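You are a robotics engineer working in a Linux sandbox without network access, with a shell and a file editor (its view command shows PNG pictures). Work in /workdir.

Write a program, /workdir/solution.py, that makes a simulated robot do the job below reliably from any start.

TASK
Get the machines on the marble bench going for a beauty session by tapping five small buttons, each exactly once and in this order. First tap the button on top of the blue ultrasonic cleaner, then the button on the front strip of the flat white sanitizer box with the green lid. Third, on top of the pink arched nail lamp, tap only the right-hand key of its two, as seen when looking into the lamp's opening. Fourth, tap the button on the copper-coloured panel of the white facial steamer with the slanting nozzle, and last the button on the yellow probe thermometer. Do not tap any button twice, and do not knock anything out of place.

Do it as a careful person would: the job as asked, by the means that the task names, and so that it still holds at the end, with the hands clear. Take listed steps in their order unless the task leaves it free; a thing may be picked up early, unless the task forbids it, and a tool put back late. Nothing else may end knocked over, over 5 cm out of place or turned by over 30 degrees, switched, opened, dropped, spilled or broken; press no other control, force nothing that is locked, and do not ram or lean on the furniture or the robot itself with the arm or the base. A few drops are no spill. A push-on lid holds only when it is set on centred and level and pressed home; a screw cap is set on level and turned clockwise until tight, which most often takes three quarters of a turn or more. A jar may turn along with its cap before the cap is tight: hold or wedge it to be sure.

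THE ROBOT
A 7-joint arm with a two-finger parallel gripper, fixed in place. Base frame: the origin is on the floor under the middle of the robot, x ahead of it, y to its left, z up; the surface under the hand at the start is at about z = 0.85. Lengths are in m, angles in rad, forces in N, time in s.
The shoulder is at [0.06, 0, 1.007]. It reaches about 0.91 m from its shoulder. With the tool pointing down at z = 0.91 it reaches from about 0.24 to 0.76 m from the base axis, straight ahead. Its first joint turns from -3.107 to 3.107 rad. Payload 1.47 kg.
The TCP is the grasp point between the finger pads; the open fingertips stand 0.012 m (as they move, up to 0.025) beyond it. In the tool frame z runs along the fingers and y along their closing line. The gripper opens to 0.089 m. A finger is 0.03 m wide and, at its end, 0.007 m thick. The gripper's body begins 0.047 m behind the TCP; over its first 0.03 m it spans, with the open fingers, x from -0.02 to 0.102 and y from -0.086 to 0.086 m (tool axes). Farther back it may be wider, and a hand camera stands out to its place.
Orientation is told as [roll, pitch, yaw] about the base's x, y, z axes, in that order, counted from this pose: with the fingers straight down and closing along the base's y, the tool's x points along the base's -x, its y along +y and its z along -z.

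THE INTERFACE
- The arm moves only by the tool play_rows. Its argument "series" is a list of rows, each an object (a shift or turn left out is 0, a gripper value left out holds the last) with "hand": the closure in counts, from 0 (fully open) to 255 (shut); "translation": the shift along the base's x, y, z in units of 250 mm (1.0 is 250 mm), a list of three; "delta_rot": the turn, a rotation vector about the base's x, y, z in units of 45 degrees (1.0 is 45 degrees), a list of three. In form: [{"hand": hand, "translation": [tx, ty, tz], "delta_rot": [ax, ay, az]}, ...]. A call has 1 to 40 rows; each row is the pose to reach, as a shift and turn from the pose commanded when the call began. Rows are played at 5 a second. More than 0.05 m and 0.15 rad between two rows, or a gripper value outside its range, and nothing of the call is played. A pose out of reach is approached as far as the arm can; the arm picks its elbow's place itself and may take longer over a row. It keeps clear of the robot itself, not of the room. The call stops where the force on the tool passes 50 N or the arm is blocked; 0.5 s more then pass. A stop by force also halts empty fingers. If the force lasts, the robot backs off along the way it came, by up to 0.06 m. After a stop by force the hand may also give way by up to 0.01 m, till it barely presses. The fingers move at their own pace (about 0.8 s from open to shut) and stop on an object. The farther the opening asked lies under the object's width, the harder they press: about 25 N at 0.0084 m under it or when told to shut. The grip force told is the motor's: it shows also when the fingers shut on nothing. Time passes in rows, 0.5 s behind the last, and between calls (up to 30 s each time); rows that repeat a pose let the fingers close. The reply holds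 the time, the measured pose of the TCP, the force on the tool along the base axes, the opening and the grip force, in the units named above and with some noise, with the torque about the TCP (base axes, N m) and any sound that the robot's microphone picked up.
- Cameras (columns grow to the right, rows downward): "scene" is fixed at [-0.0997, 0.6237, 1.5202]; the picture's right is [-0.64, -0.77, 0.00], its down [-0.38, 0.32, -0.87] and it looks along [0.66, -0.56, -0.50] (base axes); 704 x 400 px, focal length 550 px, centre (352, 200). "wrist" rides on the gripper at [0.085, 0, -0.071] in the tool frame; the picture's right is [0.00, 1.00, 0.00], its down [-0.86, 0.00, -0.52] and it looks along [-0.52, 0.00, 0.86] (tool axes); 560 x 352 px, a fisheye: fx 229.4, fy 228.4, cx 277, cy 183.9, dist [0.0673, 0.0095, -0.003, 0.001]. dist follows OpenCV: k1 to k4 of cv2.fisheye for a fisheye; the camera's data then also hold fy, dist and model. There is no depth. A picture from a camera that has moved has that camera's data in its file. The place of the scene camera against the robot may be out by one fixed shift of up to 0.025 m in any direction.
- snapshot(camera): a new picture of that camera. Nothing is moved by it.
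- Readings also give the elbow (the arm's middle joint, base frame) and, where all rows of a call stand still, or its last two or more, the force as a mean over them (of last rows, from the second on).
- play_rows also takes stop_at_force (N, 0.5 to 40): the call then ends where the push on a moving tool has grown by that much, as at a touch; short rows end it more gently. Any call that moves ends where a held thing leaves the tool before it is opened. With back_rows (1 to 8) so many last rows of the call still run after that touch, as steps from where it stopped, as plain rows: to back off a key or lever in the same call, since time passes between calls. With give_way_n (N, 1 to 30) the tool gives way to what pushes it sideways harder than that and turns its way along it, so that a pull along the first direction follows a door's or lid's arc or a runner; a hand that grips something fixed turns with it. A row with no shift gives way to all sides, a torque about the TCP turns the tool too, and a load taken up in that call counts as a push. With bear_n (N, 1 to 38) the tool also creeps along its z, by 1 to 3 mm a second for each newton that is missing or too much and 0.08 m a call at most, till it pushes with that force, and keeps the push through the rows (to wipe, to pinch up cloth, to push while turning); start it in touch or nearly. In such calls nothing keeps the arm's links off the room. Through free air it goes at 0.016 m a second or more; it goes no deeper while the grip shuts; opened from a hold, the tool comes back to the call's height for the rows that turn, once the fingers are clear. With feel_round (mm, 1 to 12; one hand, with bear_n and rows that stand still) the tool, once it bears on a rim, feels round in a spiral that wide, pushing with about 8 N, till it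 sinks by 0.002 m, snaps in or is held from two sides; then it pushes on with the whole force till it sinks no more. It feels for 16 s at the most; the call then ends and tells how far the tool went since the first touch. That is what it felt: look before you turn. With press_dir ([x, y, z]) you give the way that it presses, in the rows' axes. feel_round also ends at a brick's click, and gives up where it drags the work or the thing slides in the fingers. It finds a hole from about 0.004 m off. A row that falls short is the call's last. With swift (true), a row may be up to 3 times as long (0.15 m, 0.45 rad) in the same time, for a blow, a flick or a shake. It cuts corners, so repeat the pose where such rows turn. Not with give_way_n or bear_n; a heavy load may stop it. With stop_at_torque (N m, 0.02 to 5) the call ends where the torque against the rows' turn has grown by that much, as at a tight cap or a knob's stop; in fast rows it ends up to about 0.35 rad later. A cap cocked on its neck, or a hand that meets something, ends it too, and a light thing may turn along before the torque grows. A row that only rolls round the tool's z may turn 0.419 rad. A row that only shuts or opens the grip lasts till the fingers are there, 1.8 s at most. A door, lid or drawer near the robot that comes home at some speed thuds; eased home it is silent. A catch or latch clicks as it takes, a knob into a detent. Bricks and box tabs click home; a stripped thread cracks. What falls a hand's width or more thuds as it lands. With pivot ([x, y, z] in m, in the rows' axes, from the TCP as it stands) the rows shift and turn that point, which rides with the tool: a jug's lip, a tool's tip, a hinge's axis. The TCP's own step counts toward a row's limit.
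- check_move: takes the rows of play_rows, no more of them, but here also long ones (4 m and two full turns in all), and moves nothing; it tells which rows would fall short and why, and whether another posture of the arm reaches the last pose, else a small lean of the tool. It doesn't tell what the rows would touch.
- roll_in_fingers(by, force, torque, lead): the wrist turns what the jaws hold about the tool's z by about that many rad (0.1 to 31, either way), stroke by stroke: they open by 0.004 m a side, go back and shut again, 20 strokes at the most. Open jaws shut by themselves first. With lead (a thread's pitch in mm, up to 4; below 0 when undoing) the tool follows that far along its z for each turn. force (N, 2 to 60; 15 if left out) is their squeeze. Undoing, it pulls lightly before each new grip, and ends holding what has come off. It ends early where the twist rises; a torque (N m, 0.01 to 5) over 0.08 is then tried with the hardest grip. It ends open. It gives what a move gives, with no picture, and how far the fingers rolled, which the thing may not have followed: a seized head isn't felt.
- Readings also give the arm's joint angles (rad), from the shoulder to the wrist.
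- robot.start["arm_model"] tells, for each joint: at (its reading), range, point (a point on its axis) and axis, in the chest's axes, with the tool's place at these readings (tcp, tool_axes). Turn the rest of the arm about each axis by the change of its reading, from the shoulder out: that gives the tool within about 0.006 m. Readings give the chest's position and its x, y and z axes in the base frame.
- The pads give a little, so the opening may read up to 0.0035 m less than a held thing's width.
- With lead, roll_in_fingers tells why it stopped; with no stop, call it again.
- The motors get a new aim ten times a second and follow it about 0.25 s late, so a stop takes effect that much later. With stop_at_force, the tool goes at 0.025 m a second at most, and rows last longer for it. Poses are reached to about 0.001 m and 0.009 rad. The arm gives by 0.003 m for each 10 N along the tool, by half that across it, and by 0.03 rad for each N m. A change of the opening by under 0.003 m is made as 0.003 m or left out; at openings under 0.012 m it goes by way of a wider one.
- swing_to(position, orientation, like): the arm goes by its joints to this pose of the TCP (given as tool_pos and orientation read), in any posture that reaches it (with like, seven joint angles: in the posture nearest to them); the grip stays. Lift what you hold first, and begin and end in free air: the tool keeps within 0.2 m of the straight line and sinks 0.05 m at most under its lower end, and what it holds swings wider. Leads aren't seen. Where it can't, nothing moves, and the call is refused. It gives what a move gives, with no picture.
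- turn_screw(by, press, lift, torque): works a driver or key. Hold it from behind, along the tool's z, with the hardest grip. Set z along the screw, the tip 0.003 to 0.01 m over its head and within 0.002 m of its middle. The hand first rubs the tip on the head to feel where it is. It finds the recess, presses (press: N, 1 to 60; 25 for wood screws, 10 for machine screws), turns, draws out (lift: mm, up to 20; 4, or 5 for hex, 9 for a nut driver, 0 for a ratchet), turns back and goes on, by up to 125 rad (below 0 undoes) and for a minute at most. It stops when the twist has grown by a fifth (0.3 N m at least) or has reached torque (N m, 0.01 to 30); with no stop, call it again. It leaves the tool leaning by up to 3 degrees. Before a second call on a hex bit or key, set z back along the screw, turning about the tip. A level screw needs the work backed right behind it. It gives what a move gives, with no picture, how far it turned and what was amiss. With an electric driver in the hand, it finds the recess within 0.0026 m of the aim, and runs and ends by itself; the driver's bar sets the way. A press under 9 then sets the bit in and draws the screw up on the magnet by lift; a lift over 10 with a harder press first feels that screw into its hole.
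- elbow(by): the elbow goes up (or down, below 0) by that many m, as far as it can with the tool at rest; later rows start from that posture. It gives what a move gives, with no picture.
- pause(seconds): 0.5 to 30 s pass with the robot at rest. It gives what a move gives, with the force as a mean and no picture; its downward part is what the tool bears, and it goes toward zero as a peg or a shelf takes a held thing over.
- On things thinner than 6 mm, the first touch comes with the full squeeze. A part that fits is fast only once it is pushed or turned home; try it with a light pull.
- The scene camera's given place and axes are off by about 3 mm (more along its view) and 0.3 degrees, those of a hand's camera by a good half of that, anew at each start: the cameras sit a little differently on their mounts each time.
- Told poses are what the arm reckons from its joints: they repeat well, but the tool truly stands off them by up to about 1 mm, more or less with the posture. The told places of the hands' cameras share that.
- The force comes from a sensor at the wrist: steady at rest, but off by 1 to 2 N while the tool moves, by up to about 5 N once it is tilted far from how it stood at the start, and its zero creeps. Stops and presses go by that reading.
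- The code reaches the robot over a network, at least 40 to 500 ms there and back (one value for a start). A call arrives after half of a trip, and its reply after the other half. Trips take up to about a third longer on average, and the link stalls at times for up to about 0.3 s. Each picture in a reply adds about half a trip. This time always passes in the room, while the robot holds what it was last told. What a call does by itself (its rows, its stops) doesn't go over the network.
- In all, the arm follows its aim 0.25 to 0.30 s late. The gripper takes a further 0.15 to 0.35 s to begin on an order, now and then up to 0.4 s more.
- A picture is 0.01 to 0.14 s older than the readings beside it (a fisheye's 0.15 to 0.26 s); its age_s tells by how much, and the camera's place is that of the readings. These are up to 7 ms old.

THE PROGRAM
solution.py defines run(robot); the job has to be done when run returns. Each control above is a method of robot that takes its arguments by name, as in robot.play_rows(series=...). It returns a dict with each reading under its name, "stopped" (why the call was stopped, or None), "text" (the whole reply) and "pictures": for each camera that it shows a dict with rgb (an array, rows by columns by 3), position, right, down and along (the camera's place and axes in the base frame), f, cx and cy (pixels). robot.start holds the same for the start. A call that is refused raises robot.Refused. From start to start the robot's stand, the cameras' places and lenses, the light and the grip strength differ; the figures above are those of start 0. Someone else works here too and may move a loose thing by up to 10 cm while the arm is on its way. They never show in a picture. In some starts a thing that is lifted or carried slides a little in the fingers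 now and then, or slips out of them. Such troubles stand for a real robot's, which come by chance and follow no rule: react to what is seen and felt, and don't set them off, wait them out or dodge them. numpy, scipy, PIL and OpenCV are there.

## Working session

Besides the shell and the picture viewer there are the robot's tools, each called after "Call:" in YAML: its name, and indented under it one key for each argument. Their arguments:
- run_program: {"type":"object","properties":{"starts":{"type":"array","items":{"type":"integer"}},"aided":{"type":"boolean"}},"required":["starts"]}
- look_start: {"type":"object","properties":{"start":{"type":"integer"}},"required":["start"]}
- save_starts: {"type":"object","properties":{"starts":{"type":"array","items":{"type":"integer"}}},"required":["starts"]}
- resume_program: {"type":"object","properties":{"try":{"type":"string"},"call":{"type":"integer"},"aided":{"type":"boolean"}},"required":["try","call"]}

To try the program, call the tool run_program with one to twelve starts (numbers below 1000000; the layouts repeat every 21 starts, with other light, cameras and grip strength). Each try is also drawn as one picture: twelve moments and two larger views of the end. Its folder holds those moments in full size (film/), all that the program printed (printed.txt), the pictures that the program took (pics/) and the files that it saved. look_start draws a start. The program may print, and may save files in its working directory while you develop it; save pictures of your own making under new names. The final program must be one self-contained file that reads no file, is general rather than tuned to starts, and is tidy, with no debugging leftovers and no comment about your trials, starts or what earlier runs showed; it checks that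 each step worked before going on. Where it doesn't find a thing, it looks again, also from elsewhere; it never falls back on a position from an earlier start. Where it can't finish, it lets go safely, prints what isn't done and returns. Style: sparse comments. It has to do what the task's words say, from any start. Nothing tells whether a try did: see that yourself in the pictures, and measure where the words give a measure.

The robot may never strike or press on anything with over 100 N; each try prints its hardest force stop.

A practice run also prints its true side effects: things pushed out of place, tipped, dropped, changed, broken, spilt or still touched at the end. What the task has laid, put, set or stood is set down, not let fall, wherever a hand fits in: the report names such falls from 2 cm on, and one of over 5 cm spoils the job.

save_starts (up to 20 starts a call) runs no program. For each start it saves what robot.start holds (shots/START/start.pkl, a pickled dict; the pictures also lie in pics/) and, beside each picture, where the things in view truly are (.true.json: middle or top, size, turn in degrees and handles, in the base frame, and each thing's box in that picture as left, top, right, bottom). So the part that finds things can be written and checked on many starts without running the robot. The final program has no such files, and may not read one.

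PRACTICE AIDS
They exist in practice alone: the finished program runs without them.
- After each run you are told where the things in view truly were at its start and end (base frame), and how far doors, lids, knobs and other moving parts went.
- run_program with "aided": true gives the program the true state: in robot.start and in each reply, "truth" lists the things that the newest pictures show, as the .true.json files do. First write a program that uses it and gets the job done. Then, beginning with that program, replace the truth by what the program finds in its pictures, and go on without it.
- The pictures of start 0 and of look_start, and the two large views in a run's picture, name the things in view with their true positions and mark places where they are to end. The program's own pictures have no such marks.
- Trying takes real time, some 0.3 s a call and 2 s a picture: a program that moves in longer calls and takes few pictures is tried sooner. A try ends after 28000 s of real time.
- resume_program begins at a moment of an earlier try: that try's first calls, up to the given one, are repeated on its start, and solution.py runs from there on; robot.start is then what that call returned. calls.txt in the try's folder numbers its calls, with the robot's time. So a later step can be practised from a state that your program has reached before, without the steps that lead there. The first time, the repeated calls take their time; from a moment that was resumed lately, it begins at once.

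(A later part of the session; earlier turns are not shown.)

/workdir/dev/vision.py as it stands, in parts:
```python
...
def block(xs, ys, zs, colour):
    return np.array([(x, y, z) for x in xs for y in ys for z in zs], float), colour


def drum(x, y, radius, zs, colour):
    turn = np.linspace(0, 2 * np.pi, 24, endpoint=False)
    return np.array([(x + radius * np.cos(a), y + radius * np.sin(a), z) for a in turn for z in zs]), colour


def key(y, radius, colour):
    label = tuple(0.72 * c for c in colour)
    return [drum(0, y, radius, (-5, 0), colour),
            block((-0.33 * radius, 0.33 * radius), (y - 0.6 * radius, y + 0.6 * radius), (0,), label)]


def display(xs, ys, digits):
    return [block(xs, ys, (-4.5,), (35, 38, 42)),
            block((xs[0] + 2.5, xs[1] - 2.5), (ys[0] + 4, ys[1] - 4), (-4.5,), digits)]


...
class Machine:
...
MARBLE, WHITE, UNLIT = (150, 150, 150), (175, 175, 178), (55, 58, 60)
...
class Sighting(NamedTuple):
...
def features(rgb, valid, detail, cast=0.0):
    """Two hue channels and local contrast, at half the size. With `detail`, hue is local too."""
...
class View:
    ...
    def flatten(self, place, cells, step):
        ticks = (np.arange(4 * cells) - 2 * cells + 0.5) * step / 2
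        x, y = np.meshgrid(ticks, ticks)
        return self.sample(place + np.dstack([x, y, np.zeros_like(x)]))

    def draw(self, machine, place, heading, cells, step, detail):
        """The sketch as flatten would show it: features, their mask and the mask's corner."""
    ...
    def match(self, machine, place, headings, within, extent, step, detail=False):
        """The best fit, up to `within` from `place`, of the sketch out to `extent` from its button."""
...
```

```bash
cd /workdir && ls . dev runs && cat dev/vision.py && cat dev/collect.py && cat dev/base.py
```

```text
.:
dev
pics
runs
shots
solution.py
start0

dev:
base.py
collect.py
data.py
dump.py
f1.txt
f2.txt
fit.py
m_a_scene.png
m_a_wrist.png
m_b_scene.png
m_b_wrist.png
mont.py
rect.py
show.py
sizes.py
t1.py
t2.py
v.png
v2.png
vision.py

runs:
003_start2
004_start2
005_start0
005_start2
006_start2
006_start3
007_start2
008_start2
009_start1
009_start11
009_start12
009_start13
009_start15
009_start17
009_start18
009_start4
009_start5
009_start6
009_start8
009_start9
"""Tap the buttons of five machines on the bench, once each and in order."""
from dataclasses import dataclass
from typing import NamedTuple

import cv2
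import numpy as np
from scipy.spatial.transform import Rotation

BENCH_Z = 0.85
UP = np.array([0.0, 0.0, 1.0])


# ---------------------------------------------------------------- machines
# A sketch is a list of convex coloured parts, painted in order. Its unit is mm, from the middle of
# the button's face: x to the machine's back, y to the left as seen from its front, z up.

def block(xs, ys, zs, colour):
    return np.array([(x, y, z) for x in xs for y in ys for z in zs], float), colour


def drum(x, y, radius, zs, colour):
    turn = np.linspace(0, 2 * np.pi, 24, endpoint=False)
    return np.array([(x + radius * np.cos(a), y + radius * np.sin(a), z) for a in turn for z in zs]), colour


def key(y, radius, colour):
    label = tuple(0.72 * c for c in colour)
    return [drum(0, y, radius, (-5, 0), colour),
            block((-0.33 * radius, 0.33 * radius), (y - 0.6 * radius, y + 0.6 * radius), (0,), label)]


def display(xs, ys, digits):
    return [block(xs, ys, (-4.5,), (35, 38, 42)),
            block((xs[0] + 2.5, xs[1] - 2.5), (ys[0] + 4, ys[1] - 4), (-4.5,), digits)]


def on_front(parts):
    return [(points[:, ::-1] * (-1, 1, 1), colour) for points, colour in parts]


@dataclass
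class Machine:
    name: str
    height: float             # of the button over the bench
    sketch: list
    sign: tuple               # middle and radius (mm) of what changes when the machine starts
    hand_yaw: float           # degrees from the machine's heading
    shy: float = 0.0          # how far the fingertips keep to the front, away from a lid
    faces_front: bool = False
    max_turn: int = 45


MARBLE, WHITE, UNLIT = (150, 150, 150), (175, 175, 178), (55, 58, 60)
BLUE, GREEN, PINK = (52, 105, 140), (122, 160, 138), (185, 167, 172)
COPPER, YELLOW = (135, 92, 70), (150, 128, 42)

MACHINES = [
    Machine("ultrasonic cleaner", 0.107, [
        block((-16, 134), (-34, 166), (-105, -5), BLUE),
        block((26, 120), (-10, 142), (0,), (52, 80, 96)),
        block((16, 29), (-10, 30), (-2, 4), BLUE),
        *display((-4, 15), (44, 88), (85, 165, 185)),
        drum(5, 31, 2.5, (-4,), UNLIT),
        *key(0, 9, WHITE),
    ], sign=((5, 31, -4), 2), hand_yaw=90, shy=0.001),
    Machine("sanitizer box", 0.045, [
        block((14, 132), (-42, 182), (-43, 7), (135, 140, 142)),
        block((-12, 11), (-42, 182), (-43, -5), (172, 180, 180)),
        block((10, 13), (-42, 182), (-5,), (95, 100, 100)),
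        block((14, 132), (-42, 182), (9, 19), GREEN),
        *display((-8, 8), (52, 88), (150, 155, 175)),
        drum(0, 35, 2.5, (-4,), UNLIT),
        *key(0, 8, (115, 155, 130)),
    ], sign=((0, 35, -4), 2), hand_yaw=90, shy=0.005),
    Machine("nail lamp", 0.102, [
        block((-42, 108), (-77, 117), (-100, -45), (160, 143, 148)),
        block((-42,), (-67, 107), (-96, -30), (120, 108, 110)),
        block((-42, 108), (-72, 112), (-26, -20), PINK),
        block((-42, 108), (-45, 85), (-20, -6), PINK),
        *display((47, 64), (3, 37), (150, 155, 175)),
        drum(30, 20, 2.5, (-4,), UNLIT),
        *key(40, 8.5, (190, 190, 193)),
        *key(0, 8.5, (190, 190, 193)),
    ], sign=((30, 20, -4), 2), hand_yaw=60),
    Machine("facial steamer", 0.023, [
        drum(65, 0, 54, (-20, 60), (165, 162, 160)),
        block((5, 14), (-20, 20), (-12, 30), COPPER),
        *on_front([drum(19, 0, 2.5, (-4,), UNLIT), *key(0, 8.5, WHITE)]),
    ], sign=((4, 0, 19), 2), hand_yaw=0, faces_front=True),
    Machine("thermometer", 0.018, [
        block((-1.5, 1.5), (-140, -53), (-11,), (95, 95, 98)),
        block((-14, 14), (-53, 15), (-16, -5), YELLOW),
        block((-7.5, 7.5), (-46, -16), (-5,), (115, 128, 110)),
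        *key(0, 7, WHITE),
    ], sign=((0, -31, -5), 6), hand_yaw=0, max_turn=180),
]


# ---------------------------------------------------------------- seeing

# Half the outline of the shut hand in the wrist picture, in pixels from its centre.
HAND_OUTLINE = np.array([(17, 17), (18, 40), (31, 41), (34, 80), (52, 88), (70, 118), (150, 126), (200, 170)])
LENS_FIELD = 1.2


class Sighting(NamedTuple):
    score: float
    place: np.ndarray
    heading: float


def about_z(degrees):
    return Rotation.from_euler("z", degrees, degrees=True)


def features(rgb, valid, detail, cast=0.0):
    """Two hue channels and local contrast, at half the size. With `detail`, hue is local too."""
    def halve(image):
        return cv2.resize(image.astype(np.float32), None, fx=0.5, fy=0.5, interpolation=cv2.INTER_AREA)

    def blur(image, sigma):
        return cv2.GaussianBlur(image * valid, (0, 0), sigma) / (cv2.GaussianBlur(valid, (0, 0), sigma) + 1e-6)

    rgb, valid = halve(rgb), np.floor(halve(valid))
    log = np.log(np.dstack([blur(rgb[..., i], 0.9) for i in range(3)]) + 10) - cast
    light = 0.6 * log.mean(axis=2)
    hues = [log[..., 0] - log[..., 1], 0.7 * (log[..., 2] - log[..., 1])]
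    if detail:
        hues = [hue - blur(hue, 8) for hue in hues]
    return np.dstack([*hues, light - blur(light, 8 if detail else 3)]).astype(np.float32), valid


class View:
    """A wrist picture, in which sketches are matched on a level plane through the button."""

    def __init__(self, picture):
        self.picture = picture
        self.eye = np.asarray(picture["position"], float)
        self.axes = np.array([picture["right"], picture["down"], picture["along"]], float)
        self.rgb = np.asarray(picture["rgb"], np.float32)
        centre = np.array([picture["cx"], picture["cy"]])
        rows, columns = np.indices(self.rgb.shape[:2])
        self.clear = (np.hypot(columns - centre[0], rows - centre[1]) < LENS_FIELD * picture["f"]).astype(np.uint8)
        hand = np.vstack([HAND_OUTLINE, HAND_OUTLINE[::-1] * (-1, 1)]) + centre
        cv2.fillPoly(self.clear, [hand.astype(np.int32)], 0)
        self.cast = self.colour_cast()

    def colour_cast(self):
        """The commonest tint among the brighter pixels, which is the marble's."""
        log = np.log(cv2.blur(self.rgb, (5, 5))[self.clear > 0][::7] + 10)
        light = log.mean(axis=1)
        tints = (log - light[:, None])[light >= np.percentile(light, 40)]
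        cast = np.median(tints, axis=0)
        for _ in range(4):
            away = np.linalg.norm(tints - cast, axis=1)
            cast = tints[away <= np.median(away)].mean(axis=0)
        return cast

    def sample(self, points):
        local = (points - self.eye) @ self.axes.T
        aside = np.hypot(local[..., 0], local[..., 1]) + 1e-9
        angle = np.arctan2(aside, local[..., 2])
        scale = angle * np.polyval([*self.picture["dist"][::-1], 1], angle ** 2) / aside
        u = (self.picture["cx"] + self.picture["f"] * scale * local[..., 0]).astype(np.float32)
        v = (self.picture["cy"] + self.picture["fy"] * scale * local[..., 1]).astype(np.float32)
        return (cv2.remap(self.rgb, u, v, cv2.INTER_LINEAR, borderMode=cv2.BORDER_REPLICATE),
                cv2.remap(self.clear, u, v, cv2.INTER_NEAREST))

    def flatten(self, place, cells, step):
        ticks = (np.arange(4 * cells) - 2 * cells + 0.5) * step / 2
        x, y = np.meshgrid(ticks, ticks)
        return self.sample(place + np.dstack([x, y, np.zeros_like(x)]))

    def draw(self, machine, place, heading, cells, step, detail):
        """The sketch as flatten would show it: features, their mask and the mask's corner."""
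        canvas = np.full((4 * cells, 4 * cells, 3), MARBLE, np.uint8)
        cover = np.zeros(canvas.shape[:2], np.uint8)
        eye = self.eye - place
        for points, colour in machine.sketch:
            rays = about_z(heading).apply(points / 1000) - eye
            flat = eye[:2] - rays[:, :2] * eye[2] / np.minimum(rays[:, 2:], -0.01)
            outline = cv2.convexHull(np.round(16 * (flat * 2 / step + 2 * cells - 0.5)).astype(np.int32))
            cv2.fillConvexPoly(canvas, outline, colour, shift=4)
            cv2.fillConvexPoly(cover, outline, 1, shift=4)
        drawn, _ = features(canvas, np.ones_like(cover), detail)
        mask = cv2.dilate(cover[::2, ::2], np.ones((7, 7), np.uint8))
        mask &= cv2.circle(np.zeros_like(mask), (cells, cells), cells, 1, -1)
        x, y, w, h = cv2.boundingRect(mask)
        return drawn[y:y + h, x:x + w], mask[y:y + h, x:x + w].astype(np.float32), (x, y)

    def match(self, machine, place, headings, within, extent, step, detail=False):
        """The best fit, up to `within` from `place`, of the sketch out to `extent` from its button."""
        cells, slack = round(extent / step), round(within / step)
        seen, valid = features(*self.flatten(place, cells + slack, step), detail, self.cast)
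        seen *= valid[..., None]
        energy = (seen ** 2).sum(axis=2)
        best = Sighting(0.0, place, headings[0])
        if not valid[cells:-cells, cells:-cells].any():
            return best
        for heading in headings:
            drawn, mask, (x, y) = self.draw(machine, place, heading, cells, step, detail)
            window = np.s_[y:y + mask.shape[0] + 2 * slack, x:x + mask.shape[1] + 2 * slack]
            weight = (drawn ** 2).sum(axis=2) * mask
            shared = cv2.matchTemplate(seen[window], drawn * mask[..., None], cv2.TM_CCORR)
            found = cv2.matchTemplate(energy[window], mask, cv2.TM_CCORR)
            wanted = np.maximum(cv2.matchTemplate(valid[window], weight, cv2.TM_CCORR), 0.6 * weight.sum())
            scores = 2 * shared / (found + wanted) * valid[cells:1 - cells, cells:1 - cells]
            _, score, _, (i, j) = cv2.minMaxLoc(scores)
            if score > best.score:
                best = Sighting(score, place + step * np.array([i - slack, j - slack, 0]), heading)
        return best

    def machine_near(self, machine, place, within):
        headings = range(-machine.max_turn, machine.max_turn + 1, 15)
        rough = self.match(machine, place, headings, within, extent=0.18, step=0.004)
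        if rough.score < 0.4:
            return rough._replace(score=0.0)
        headings = rough.heading + np.arange(-12, 13, 3)
        fine = self.match(machine, rough.place, headings, within=0.03, extent=0.09, step=0.0015, detail=True)
        self.rough=rough.score
        return fine

    def button_near(self, machine, sighting, within):
        return self.match(machine, sighting.place, [sighting.heading], within, extent=0.016, step=0.0006)

    def sign_level(self, machine, sighting):
        """How bright the machine's light or readout is against its surroundings."""
        middle, radius = machine.sign
        place = sighting.place + about_z(sighting.heading).apply(middle) / 1000
        light = np.log(self.flatten(place, 9, radius / 3000)[0].mean(axis=2) + 10)
        return light[12:24, 12:24].mean() - np.median(light)


def cross_rays(eyes, places):
    """Where two lines of sight come closest, and by how much they miss each other."""
    ways = [place - eye for eye, place in zip(eyes, places)]
    lengths = np.linalg.lstsq(np.column_stack([ways[0], -ways[1]]), eyes[1] - eyes[0], rcond=None)[0]
    first, second = (eye + length * way for eye, length, way in zip(eyes, lengths, ways))
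    return (first + second) / 2, np.linalg.norm(first - second)
import numpy as np, pickle
from scipy.spatial.transform import Rotation as Rot
DOWN=Rot.from_euler('y',np.pi)
def att(yaw,lean): return Rot.from_euler('ZY',[yaw,-lean],degrees=True)
class A:
    def __init__(s,robot):
        s.r=robot; s.o=robot.start; s.shots=[]; s.T={}; s.note(s.o)
        ref={'ultrasonic cleaner start button':.434,'ultraviolet sanitizer start button':.18,'nail lamp long cure button':-.01}
        s.off=[t['centre'][1]-ref[t['name']] for t in s.o['truth'] if t['name'] in ref][0]
    def note(s,o):
        for t in o.get('truth',[]):
            n=t['name']
            if n in s.T and 'ring' not in n and 'tablet' not in n and 'cell' not in n and 'battery' not in n and np.linalg.norm(np.subtract(t['centre'],s.T[n]['centre']))>0.004: print('MOVED',n,s.T[n]['centre'],t['centre'],s.T[n].get('yaw'),t.get('yaw'),s.o['time'])
            s.T[n]=t
    def go(s,p,R,hand=255,hold=1,**kw):
        d=np.array(p)-s.o['tool_pos'];r=(R*Rot.from_euler('xyz',s.o['orientation']).inv()).as_rotvec()
        n=int(max(np.linalg.norm(d)/0.045,np.linalg.norm(r)/0.14))+1
        rows=[{'hand':hand,'translation':list(d*min(1,i/n)/.25),'delta_rot':list(r*min(1,i/n)/(np.pi/4))} for i in range(1,n+1+hold)]
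        s.o=s.r.play_rows(series=rows,**kw)
        if s.o['stopped'] or 'out of reach' in s.o['text']: print('SHORT',p,s.o['text'])
    def snap(s,tag,c='wrist'):
        o=s.r.snapshot(camera=c); o['tag']=tag; o['time']=s.o['time']; o['arm']=s.o; s.shots.append(o); s.note(o); return o
    def save(s): pickle.dump(s.shots,open('shots.pkl','wb'))
B=[(0.578,0.434,0.957),(0.58,0.18,0.895),(0.617,-0.01,0.952),(0.583,-0.375,0.873),(0.547,-0.425,0.868)]
N=['ultrasonic cleaner start button','ultraviolet sanitizer start button','nail lamp long cure button','facial steamer power button','bath thermometer power button']
def wrist_dist(p,R):
    z=(R*DOWN).apply([0,0,1]); v=p-0.247*z-np.array([0.06,0,1.007]); ax=v@z
    return np.hypot(ax,np.linalg.norm(v-ax*z)-0.076)
def run(robot):
    a=A(robot); rng=np.random.default_rng(int(abs(robot.start['tool_pos'][0])*1e4))
    a.o=robot.swing_to(position=[0.42,-0.25,1.2],orientation=list(att(0,25).as_euler('xyz')),like=[-0.6,0,0,1.4,0,1.4,2.5])
    a.o=robot.play_rows(series=[{'hand':255}]); a.snap('R')
    a.go([0.47,0.28,1.2],att(60,25)); a.snap('L')
    for i,yaw in enumerate([90,90,60,0,0]):
        b=np.array(a.T[N[i]]['handles'][0]) if N[i] in a.T else np.array(B[i])+[0,a.off,0]
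        d=np.array([1.,0,0] if i==3 else [0,0,-1.])
        def plan(b):
            if i==3:
                R=att(0,15); return R,b+[0,0,.002]-(R*DOWN).apply([-.015,0,.025])
            for lean in (0,15,20,25,30,35):
                R=att(yaw,lean); p=b-(R*DOWN).apply([.015 if lean else 0,{0:-.002,1:-.005}.get(i,0),.025])
                if wrist_dist(p,R)<0.622: break
            return R,p
        R,p=plan(b)
        look=p+R.apply([0,.05,0])+[0,0,max(0.09,1.02-b[2])]+np.r_[rng.uniform(-.008,.008,2),0]
        if i==3: look+=[-0.05,0,0]
        a.go(look,R); a.snap(f'{i}a'); q4=[a.o['joint angles'][3]]
        if N[i] in a.T: R,p=plan(np.array(a.T[N[i]]['handles'][0]))
        hover=p+([-.02,0,.075] if i==3 else [0,0,.037])
        a.go(hover+rng.uniform(-.002,.002,3),R); a.snap(f'{i}b'); q4+=[a.o['joint angles'][3]]
        if i==3: a.go(p-0.02*d,R)
        f0=np.array(a.o['ft_force'])
        a.go(p-0.002*d,R,stop_at_force=6); q4+=[a.o['joint angles'][3]]
        row=lambda mm:{'translation':list(d*mm*0.001/.25)}
        out=[]
        for k in range(8):
            F=-(np.array(a.o['ft_force'])-f0)@d
            out.append(f"{(a.o['tool_pos']-p)@d*1000:.1f}:{F:.1f}"+(f"[{a.o['heard']}]" if 'heard' in a.o else ''))
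            if 'heard' in a.o or F>10: break
            a.o=robot.play_rows(series=[row(2*j/3) for j in (1,2,3)])
        a.o=robot.play_rows(series=[row(x) for x in (.7,1.4,0,-3,-10,-26)])
        print(i,q4,' '.join(out),a.o.get('heard',''))
        a.go(look,R); a.snap(f'{i}d')
    for s in a.shots: s['off']=a.off
    a.save()
import numpy as np, pickle
from scipy.spatial.transform import Rotation as Rot
DOWN=Rot.from_euler('y',np.pi)
def att(yaw,lean): return Rot.from_euler('ZY',[yaw,-lean],degrees=True)
class A:
    def __init__(s,robot):
        s.r=robot; s.o=robot.start; s.shots=[]; s.T={}; s.note(s.o)
        ref={'ultrasonic cleaner start button':.434,'ultraviolet sanitizer start button':.18,'nail lamp long cure button':-.01}
        s.off=[t['centre'][1]-ref[t['name']] for t in s.o['truth'] if t['name'] in ref][0]
    def note(s,o):
        for t in o.get('truth',[]):
            n=t['name']
            if n in s.T and 'ring' not in n and 'tablet' not in n and 'cell' not in n and 'battery' not in n and np.linalg.norm(np.subtract(t['centre'],s.T[n]['centre']))>0.004: print('MOVED',n,s.T[n]['centre'],t['centre'],s.T[n].get('yaw'),t.get('yaw'),s.o['time'])
            s.T[n]=t
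    def go(s,p,R,hand=255,hold=1,**kw):
        d=np.array(p)-s.o['tool_pos'];r=(R*Rot.from_euler('xyz',s.o['orientation']).inv()).as_rotvec()
        n=int(max(np.linalg.norm(d)/0.045,np.linalg.norm(r)/0.14))+1
        rows=[{'hand':hand,'translation':list(d*min(1,i/n)/.25),'delta_rot':list(r*min(1,i/n)/(np.pi/4))} for i in range(1,n+1+hold)]
        s.o=s.r.play_rows(series=rows,**kw)
        if s.o['stopped'] or 'out of reach' in s.o['text']: print('SHORT',p,s.o['text'])
    def snap(s,tag,c='wrist'):
        o=s.r.snapshot(camera=c); o['tag']=tag; o['time']=s.o['time']; o['arm']=s.o; s.shots.append(o); s.note(o); return o
    def save(s): pickle.dump(s.shots,open('shots.pkl','wb'))
B=[(0.578,0.434,0.957),(0.58,0.18,0.895),(0.617,-0.01,0.952),(0.583,-0.375,0.873),(0.547,-0.425,0.868)]
N=['ultrasonic cleaner start button','ultraviolet sanitizer start button','nail lamp long cure button','facial steamer power button','bath thermometer power button']
```

```bash
cd /workdir && cat dev/t1.py dev/t2.py dev/data.py dev/show.py; cat dev/fit.py
```

```text
import sys,time;sys.path.insert(0,'/workdir/dev')
from data import *
from vision import *
np.set_printoptions(precision=2,suppress=True,linewidth=200)
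D=load();rng=np.random.default_rng(0)
for i,m in enumerate(MACHINES):
    rows=[];t=time.time()
    for s,(p,b) in D.items():
        a,n,d=(View(p[f'{i}{k}']) for k in 'abd')
        f=a.machine_near(m,b[i]+np.r_[rng.uniform(-.07,.07,2),0],0.13)
        g=a.button_near(m,f,.005); h=n.button_near(m,g,.008)
        X,gap=cross_rays([a.eye,n.eye],[g.place,h.place])
        g2=d.button_near(m,g,.008)
        rows.append([a.rough,f.score,f.heading,g.score,h.score,*(g.place-b[i])[:2]*1e3,*(h.place-b[i])[:2]*1e3,*(X-b[i])*1e3,gap*1e3,a.sign_level(m,g),d.sign_level(m,g2)])
    rows=np.array(rows);print(m.name,(time.time()-t)/12,' rough score head btnA btnB | errA errB | tri gap | before after')
    for fn in (np.min,np.mean,np.max): print(fn(rows,axis=0))
import sys,time;sys.path.insert(0,'/workdir/dev')
from data import *
from vision import *
np.set_printoptions(precision=2,suppress=True,linewidth=200)
D=load()
for i,m in enumerate(MACHINES):
    t=time.time();T=[];F=[]
    for s,(p,b) in D.items():
      for tags in (['R','L'],[f'{k}a' for k in range(5)]):
        c=[]
        for tag in tags:
            v=View(p[tag])
            for x in (.49,.69):
                for y in np.arange(-.6,.61,.2):
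                    c.append(v.machine_near(m,np.array([x,y,b[i][2]]),.11))
        e=np.array([np.linalg.norm(k.place-b[i]) for k in c]);sc=np.array([k.score for k in c])
        if len(tags)==2: T.append(sc[e<.015].max(initial=0))
        j=np.argmax(sc*(e>.015));F.append((round(float(sc[j]),2),tags[j//14],(c[j].place-b[i])[:2].round(2).tolist(),int(c[j].heading)))
    print(m.name,round((time.time()-t)/12/7,2),np.array(T),sorted(F)[::-1][:3],'FAR',[f for f in sorted(F)[::-1] if np.hypot(*f[2])>.1][:2])
p,b=D[4];ims=[]
for i,m in enumerate(MACHINES):
    v=View(p[f'{i}a']);seen,valid=features(*v.flatten(b[i],60,.0015),True,v.cast);d,mask,(x,y)=v.draw(m,b[i],0,60,.0015,True)
    full=np.zeros_like(seen);full[y:y+d.shape[0],x:x+d.shape[1]]=d*mask[...,None]
    f=np.vstack([seen*valid[...,None],full]);L=f[...,2]*1.5
    ims.append(np.clip(128*np.exp(np.dstack([L+f[...,1]/.7,L,L+f[...,0]])),0,255).astype('u1'))
cv2.imwrite('dev/v.png',cv2.resize(np.hstack(ims),None,fx=2.5,fy=2.5))
import pickle,glob,numpy as np
B=np.array([(0.578,0.434,0.957),(0.58,0.18,0.895),(0.617,-0.01,0.952),(0.583,-0.375,0.873),(0.547,-0.425,0.868)])
def load():
    D={}
    for f in sorted(glob.glob('/workdir/runs/009_*/shots.pkl')):
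        S=pickle.load(open(f,'rb'))
        D[int(f.split('start')[1].split('/')[0])]=({o['tag']:o['pictures']['wrist'] for o in S},B+[0,S[0]['off'],0])
    return D
import pickle,sys,cv2,numpy as np
S=pickle.load(open(sys.argv[1]+'/shots.pkl','rb'))
tags=sys.argv[2].split(',');nc=int(sys.argv[3])
ims=[]
for t in tags:
    o=[o for o in S if o['tag']==t][0]
    im=list(o['pictures'].values())[0]['rgb'][:,:,::-1].copy()
    im=cv2.resize(im,(560,352))
    cv2.putText(im,f"{t} {o.get('time')}",(5,20),0,0.6,(0,255,255),2); ims.append(im)
while len(ims)%nc: ims.append(ims[0]*0)
cv2.imwrite('/workdir/dev/v.png',np.vstack([np.hstack(ims[i:i+nc]) for i in range(0,len(ims),nc)]))
import sys,re;sys.path.insert(0,'/workdir/dev')
from data import *
import vision
from vision import *
cv2.setNumThreads(1)
def display(xs, ys, ground, digits):
    return [block(xs, ys, (-4,), ground), block((xs[0] + 2.5, xs[1] - 2.5), (ys[0] + 4, ys[1] - 4), (-4,), digits)]
SRC=['''[block((<-14>,<132>),(<-28>,<160>),(-100,-5),({52},{95},{130})),
block((<-13>,<131>),(<-27>,<159>),(-5,),({52},{105},{140})),
block((<26>,<120>),(<-10>,<142>),(0,),({52},{80},{96})),
block((<16>,<29>),(<-10>,<30>),(-2,4),({52},{105},{140})),
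*display((<-4>,<15>),(<44>,<88>),({20},{45},{60}),({85},{165},{185})),
drum(<5>,<31>,2.5,(-4,),({40},{65},{80})),*key(0,9,WHITE)]''',
'''[block((<14>,<132>),(<-42>,<182>),(-43,7),({135},{140},{142})),
block((<-12>,<11>),(<-42>,<182>),(-43,-5),({172},{180},{180})),
block((<10>,<13>),(<-42>,<182>),(-5,),({95},{100},{100})),
block((<14>,<132>),(<-42>,<182>),(<9>,<19>),({122},{160},{138})),
*display((<-8>,<8>),(<52>,<88>),({45},{48},{52}),({150},{155},{175})),
drum(<0>,<35>,2.5,(-4,),UNLIT),*key(0,8,({115},{155},{130}))]''',
'''[block((<-42>,<108>),(<-77>,<117>),(-100,<-45>),({160},{143},{148})),
block((<-42>,),(<-67>,<107>),(<-96>,<-30>),({120},{108},{110})),
block((<-42>,<108>),(<-72>,<112>),(<-26>,<-20>),({185},{167},{172})),
block((<-42>,),(<-50>,<90>),(-40,<-14>),({120},{108},{110})),
block((<-42>,<108>),(<-45>,<85>),(<-14>,-5),({185},{167},{172})),
*display((<47>,<64>),(<3>,<37>),({35},{38},{42}),({150},{155},{175})),
drum(<30>,20,2.5,(-4,),UNLIT),*key(40,8.5,(190,190,193)),*key(0,8.5,(190,190,193))]''']
D=load()
for i in map(int,sys.argv[1:]):
    m=MACHINES[i];src=SRC[i]
    toks=re.findall(r'[<{](-?\d+)[>}]',src);kind=[k[0] for k in re.findall(r'[<{]-?\d+[>}]',src)];fmt=re.sub(r'[<{]-?\d+[>}]','%d',src)
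    x=[int(t) for t in toks];x0=list(x)
    V=[]
    for s,tags in [(4,[f'{i}a','R']),(6,[f'{i}a','L' if i<2 else 'R']),(13,[f'{i}a','L' if i<2 else 'R']),(15,[f'{i}a']),(18,[f'{i}a'])]:
        p,b=D[s]
        for t in tags:
            v=View(p[t]);pl=b[i]
            if t[-1]=='a': pl=v.button_near(m,Sighting(0,b[i],0),.005).place
            for cells,step,det in ((45,.004,False),(60,.0015,True)):
                V.append((v,pl,cells,step,det,*features(*v.flatten(pl,cells,step),det,v.cast)))
    def f(x):
        m.sketch=eval(fmt%tuple(x));tot=[]
        for v,pl,cells,step,det,seen,valid in V:
            d,mask,(a,b)=v.draw(m,pl,0,cells,step,det);w=np.s_[b:b+mask.shape[0],a:a+mask.shape[1]]
            k=(mask*valid[w])[...,None];tot.append(2*(d*seen[w]*k).sum()/(((d*d+seen[w]**2)*k).sum()+1e-9))
        return np.mean(tot)-sum(abs(a-b)*(1e-4 if k=='<' else 2e-5) for a,b,k in zip(x,x0,kind))
    best=f(x);print(i,best)
    for st in (4,2,2,1):
        for j in range(len(x)):
            for sg in (1,-1):
                moved=False
                while True:
                    y=list(x);y[j]+=sg*st*(1 if kind[j]=='<' else 2);s=f(y)
                    if s>best: x,best,moved=y,s,True
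                    else: break
                if moved: break
    print(i,best);print(fmt%tuple(x))
```

```bash
cd /workdir && cp dev/vision.py dev/vision_old.py && python - <<'E'
import re
s=open('dev/vision.py').read()
a=s.index('def display('); b=s.index('def on_front')
s=s[:a]+'''def display(xs, ys, ground, digits):
    return [block(xs, ys, (-4,), ground), block((xs[0] + 2.5, xs[1] - 2.5), (ys[0] + 4, ys[1] - 4), (-4,), digits)]


'''+s[b:]
a=s.index('MARBLE, WHITE'); b=s.index('    Machine("facial steamer"')
s=s[:a]+'''MARBLE, WHITE, UNLIT = (150, 150, 150), (175, 175, 178), (55, 58, 60)

MACHINES = [
    Machine("ultrasonic cleaner", 0.107, [
        block((-15, 131), (-32, 160), (-100, -5), (78, 107, 130)),
        block((-15, 131), (-36, 155), (-5,), (60, 101, 126)),
        block((20, 120), (-17, 142), (0,), (66, 80, 90)),
        block((16, 29), (-12, 26), (-2, 4), (64, 107, 138)),
        *display((-5, 15), (43, 87), (18, 47, 62), (85, 163, 185)),
        drum(5, 31, 2.5, (-4,), (46, 65, 80)),
        *key(0, 9, WHITE),
    ], sign=((5, 31, -4), 2), hand_yaw=90, shy=0.002),
    Machine("sanitizer box", 0.045, [
        block((14, 132), (-12, 182), (-43, 7), (115, 120, 110)),
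        block((-9, 20), (-33, 181), (-43, -5), (172, 180, 184)),
        block((6, 12), (-32, 182), (-5,), (95, 100, 104)),
        block((16, 129), (-38, 182), (7, 19), (132, 162, 150)),
        *display((-6, 4), (51, 87), (53, 60, 72), (146, 153, 171)),
        drum(1, 35, 2.5, (-4,), UNLIT),
        *key(0, 8, (109, 137, 126)),
    ], sign=((0, 35, -4), 2), hand_yaw=90, shy=0.005),
    Machine("nail lamp", 0.102, [
        block((-20, 108), (-57, 114), (-100, -45), (150, 131, 146)),
        block((-36,), (-63, 90), (-102, -29), (120, 108, 110)),
        block((-34, 102), (-67, 98), (-28, -20), (191, 177, 186)),
        block((-48,), (-50, 72), (-40, -14), (110, 98, 102)),
        block((-25, 100), (-45, 76), (-13, -5), (183, 167, 172)),
        *display((46, 64), (2, 36), (49, 48, 54), (150, 159, 181)),
        drum(30, 20, 2.5, (-4,), UNLIT),
        *key(40, 8.5, (190, 190, 193)),
        *key(0, 8.5, (190, 190, 193)),
    ], sign=((30, 20, -4), 2), hand_yaw=60),
'''+s[b:]
s=s.replace('COPPER','(135, 92, 70)').replace('YELLOW','(150, 128, 42)')
a=s.index('    def match('); b=s.index('    def sign_level')
s=s[:a]+'''    def match(self, machine, place, headings, within, extent, step, detail=False):
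        """For each heading, best first: the fit of the sketch's `extent`, up to `within` from `place`."""
        cells, slack = round(extent / step), round(within / step)
        seen, valid = features(*self.flatten(place, cells + slack, step), detail, self.cast)
        if not valid[cells:-cells, cells:-cells].any():
            return [Sighting(0.0, place, headings[0])]
        seen *= valid[..., None]
        energy = (seen ** 2).sum(axis=2)
        fits = []
        for heading in headings:
            drawn, mask, (x, y) = self.draw(machine, place, heading, cells, step, detail)
            window = np.s_[y:y + mask.shape[0] + 2 * slack, x:x + mask.shape[1] + 2 * slack]
            weight = (drawn ** 2).sum(axis=2) * mask
            shared = cv2.matchTemplate(seen[window], drawn * mask[..., None], cv2.TM_CCORR)
            found = cv2.matchTemplate(energy[window], mask, cv2.TM_CCORR)
            wanted = np.maximum(cv2.matchTemplate(valid[window], weight, cv2.TM_CCORR), 0.6 * weight.sum())
            scores = 2 * shared / (found + wanted) * valid[cells:1 - cells, cells:1 - cells]
            _, score, _, (i, j) = cv2.minMaxLoc(scores)
            fits.append(Sighting(score, place + step * np.array([i - slack, j - slack, 0]), heading))
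        return best_first(fits)

    def machine_near(self, machine, place, within):
        headings = range(-machine.max_turn, machine.max_turn + 1, 15)
        fits = [Sighting(0.0, place, 0)]
        for rough in self.match(machine, place, headings, within, extent=0.18, step=0.004)[:3]:
            if rough.score > 0.4:
                headings = rough.heading + np.arange(-9, 10, 3)
                fine = self.match(machine, rough.place, headings, 0.03, extent=0.09, step=0.0015, detail=True)[0]
                fits.append(fine)
        return best_first(fits)[0]

    def button_near(self, machine, sighting, within):
        return self.match(machine, sighting.place, [sighting.heading], within, extent=0.016, step=0.0006)[0]

'''+s[b:]
s=s.replace('''def about_z(''','''def best_first(sightings):
    return sorted(sightings, key=lambda sighting: -sighting.score)


def about_z(''')
open('dev/vision.py','w').write(s)
t=open('dev/t1.py').read().replace('a.rough,','0,')
open('dev/t1.py','w').write(t)
E
python dev/t1.py; python dev/t2.py
```

```text
ultrasonic cleaner 0.29605795939763385  rough score head btnA btnB | errA errB | tri gap | before after
[ 0.    0.65  0.    0.97  0.94 -1.04 -2.59 -1.04 -3.19 -1.04 -3.62 -3.65  0.   -0.37  0.67]
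[ 0.    0.69  0.    0.98  0.96  0.61 -0.21  0.66 -0.11  0.62 -0.15  0.08  0.34 -0.29  0.82]
[ 0.    0.72  0.    0.99  0.97  3.64  3.58  3.04  3.58  2.91  3.58  3.27  1.05 -0.19  0.96]
sanitizer box 0.2807276248931885  rough score head btnA btnB | errA errB | tri gap | before after
[ 0.    0.73  0.    0.92  0.89 -0.89 -2.28 -1.3  -2.45 -1.18 -2.98 -1.24  0.   -0.92  0.07]
[ 0.    0.75  0.    0.93  0.91  0.75 -0.84  0.3  -0.94  0.4  -1.28  0.79  0.36 -0.65  0.1 ]
[ 0.    0.78  0.    0.93  0.93  3.22  1.31  2.62  1.31  2.86  0.76  4.06  1.15 -0.38  0.13]
nail lamp 0.3166215221087138  rough score head btnA btnB | errA errB | tri gap | before after
[ 0.    0.56  0.    0.9   0.86 -0.91 -1.66 -2.71 -2.11 -2.97 -2.96 -3.53  0.02 -0.94  0.26]
[ 0.    0.62  0.    0.93  0.89  0.53 -0.64  0.23 -0.54  0.08 -0.89  0.71  0.49 -0.69  0.35]
[ 0.    0.69  0.    0.94  0.91  2.64  1.7   2.64  2.3   1.6   1.55  4.03  1.34 -0.46  0.47]
facial steamer 0.253255029519399  rough score head btnA btnB | errA errB | tri gap | before after
[ 0.    0.78  0.    0.89  0.9  -2.82 -2.27 -2.82 -2.27 -4.08 -2.27 -2.84  0.   -0.35  0.58]
[ 0.    0.79  1.25  0.91  0.92 -0.55 -0.6  -0.55 -0.55 -0.76 -0.56  0.23  0.4  -0.29  0.72]
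[ 0.    0.81  3.    0.93  0.93  1.44  0.96  1.63  1.21  1.79  1.35  3.85  1.13 -0.2   0.82]
thermometer 0.323248823483785  rough score head btnA btnB | errA errB | tri gap | before after
[ 0.    0.75  0.    0.89  0.88 -2.37 -2.43 -4.14 -2.36 -3.6  -2.04 -4.51  0.04 -0.03 -0.25]
[ 0.    0.78  0.    0.91  0.91 -1.32 -0.98 -0.47 -0.93 -1.81 -0.79  1.77  0.7  -0.02 -0.19]
[ 0.    0.8   0.    0.92  0.94  0.81  0.29  2.1   0.74  0.83  0.91  6.05  1.38 -0.   -0.16]
ultrasonic cleaner 1.36 [0.71 0.68 0.71 0.67 0.66 0.67 0.68 0.71 0.68 0.67 0.67 0.68] [(0.55, 'R', [-0.01, -0.01], 0), (0.37, '2a', [0.01, -0.17], 9), (0.36, '1a', [0.05, -0.09], 54)] FAR [(0.37, '2a', [0.01, -0.17], 9), (0.36, '1a', [0.05, -0.09], 54)]
sanitizer box 1.87 [0.47 0.71 0.49 0.67 0.71 0.68 0.68 0.5  0.7  0.68 0.69 0.68] [(0.57, '3a', [0.24, 0.32], -27), (0.56, '3a', [0.24, 0.3], -27), (0.53, 'L', [0.0, 0.03], 0)] FAR [(0.57, '3a', [0.24, 0.32], -27), (0.56, '3a', [0.24, 0.3], -27)]
nail lamp 0.92 [0.53 0.53 0.54 0.57 0.52 0.54 0.58 0.5  0.52 0.6  0.56 0.59] [(0.47, '3a', [-0.0, -0.02], 0), (0.42, '4a', [-0.0, -0.05], -3), (0.4, '4a', [0.0, -0.05], -3)] FAR [(0.23, 'R', [0.01, -0.65], 45), (0.22, 'R', [0.05, -0.65], 42)]
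facial steamer 0.75 [0.76 0.78 0.76 0.79 0.78 0.77 0.78 0.77 0.76 0.81 0.8  0.82] [(0.5, '3a', [0.07, -0.26], 39), (0.49, 'R', [0.07, -0.26], 24), (0.49, '3a', [0.07, -0.26], 39)] FAR [(0.5, '3a', [0.07, -0.26], 39), (0.49, 'R', [0.07, -0.26], 24)]
thermometer 1.09 [0.64 0.65 0.64 0.61 0.64 0.61 0.62 0.64 0.67 0.68 0.63 0.68] [(0.63, '4a', [0.0, -0.04], -180), (0.61, '4a', [-0.0, -0.04], -180), (0.61, '4a', [-0.0, -0.04], -183)] FAR []
```

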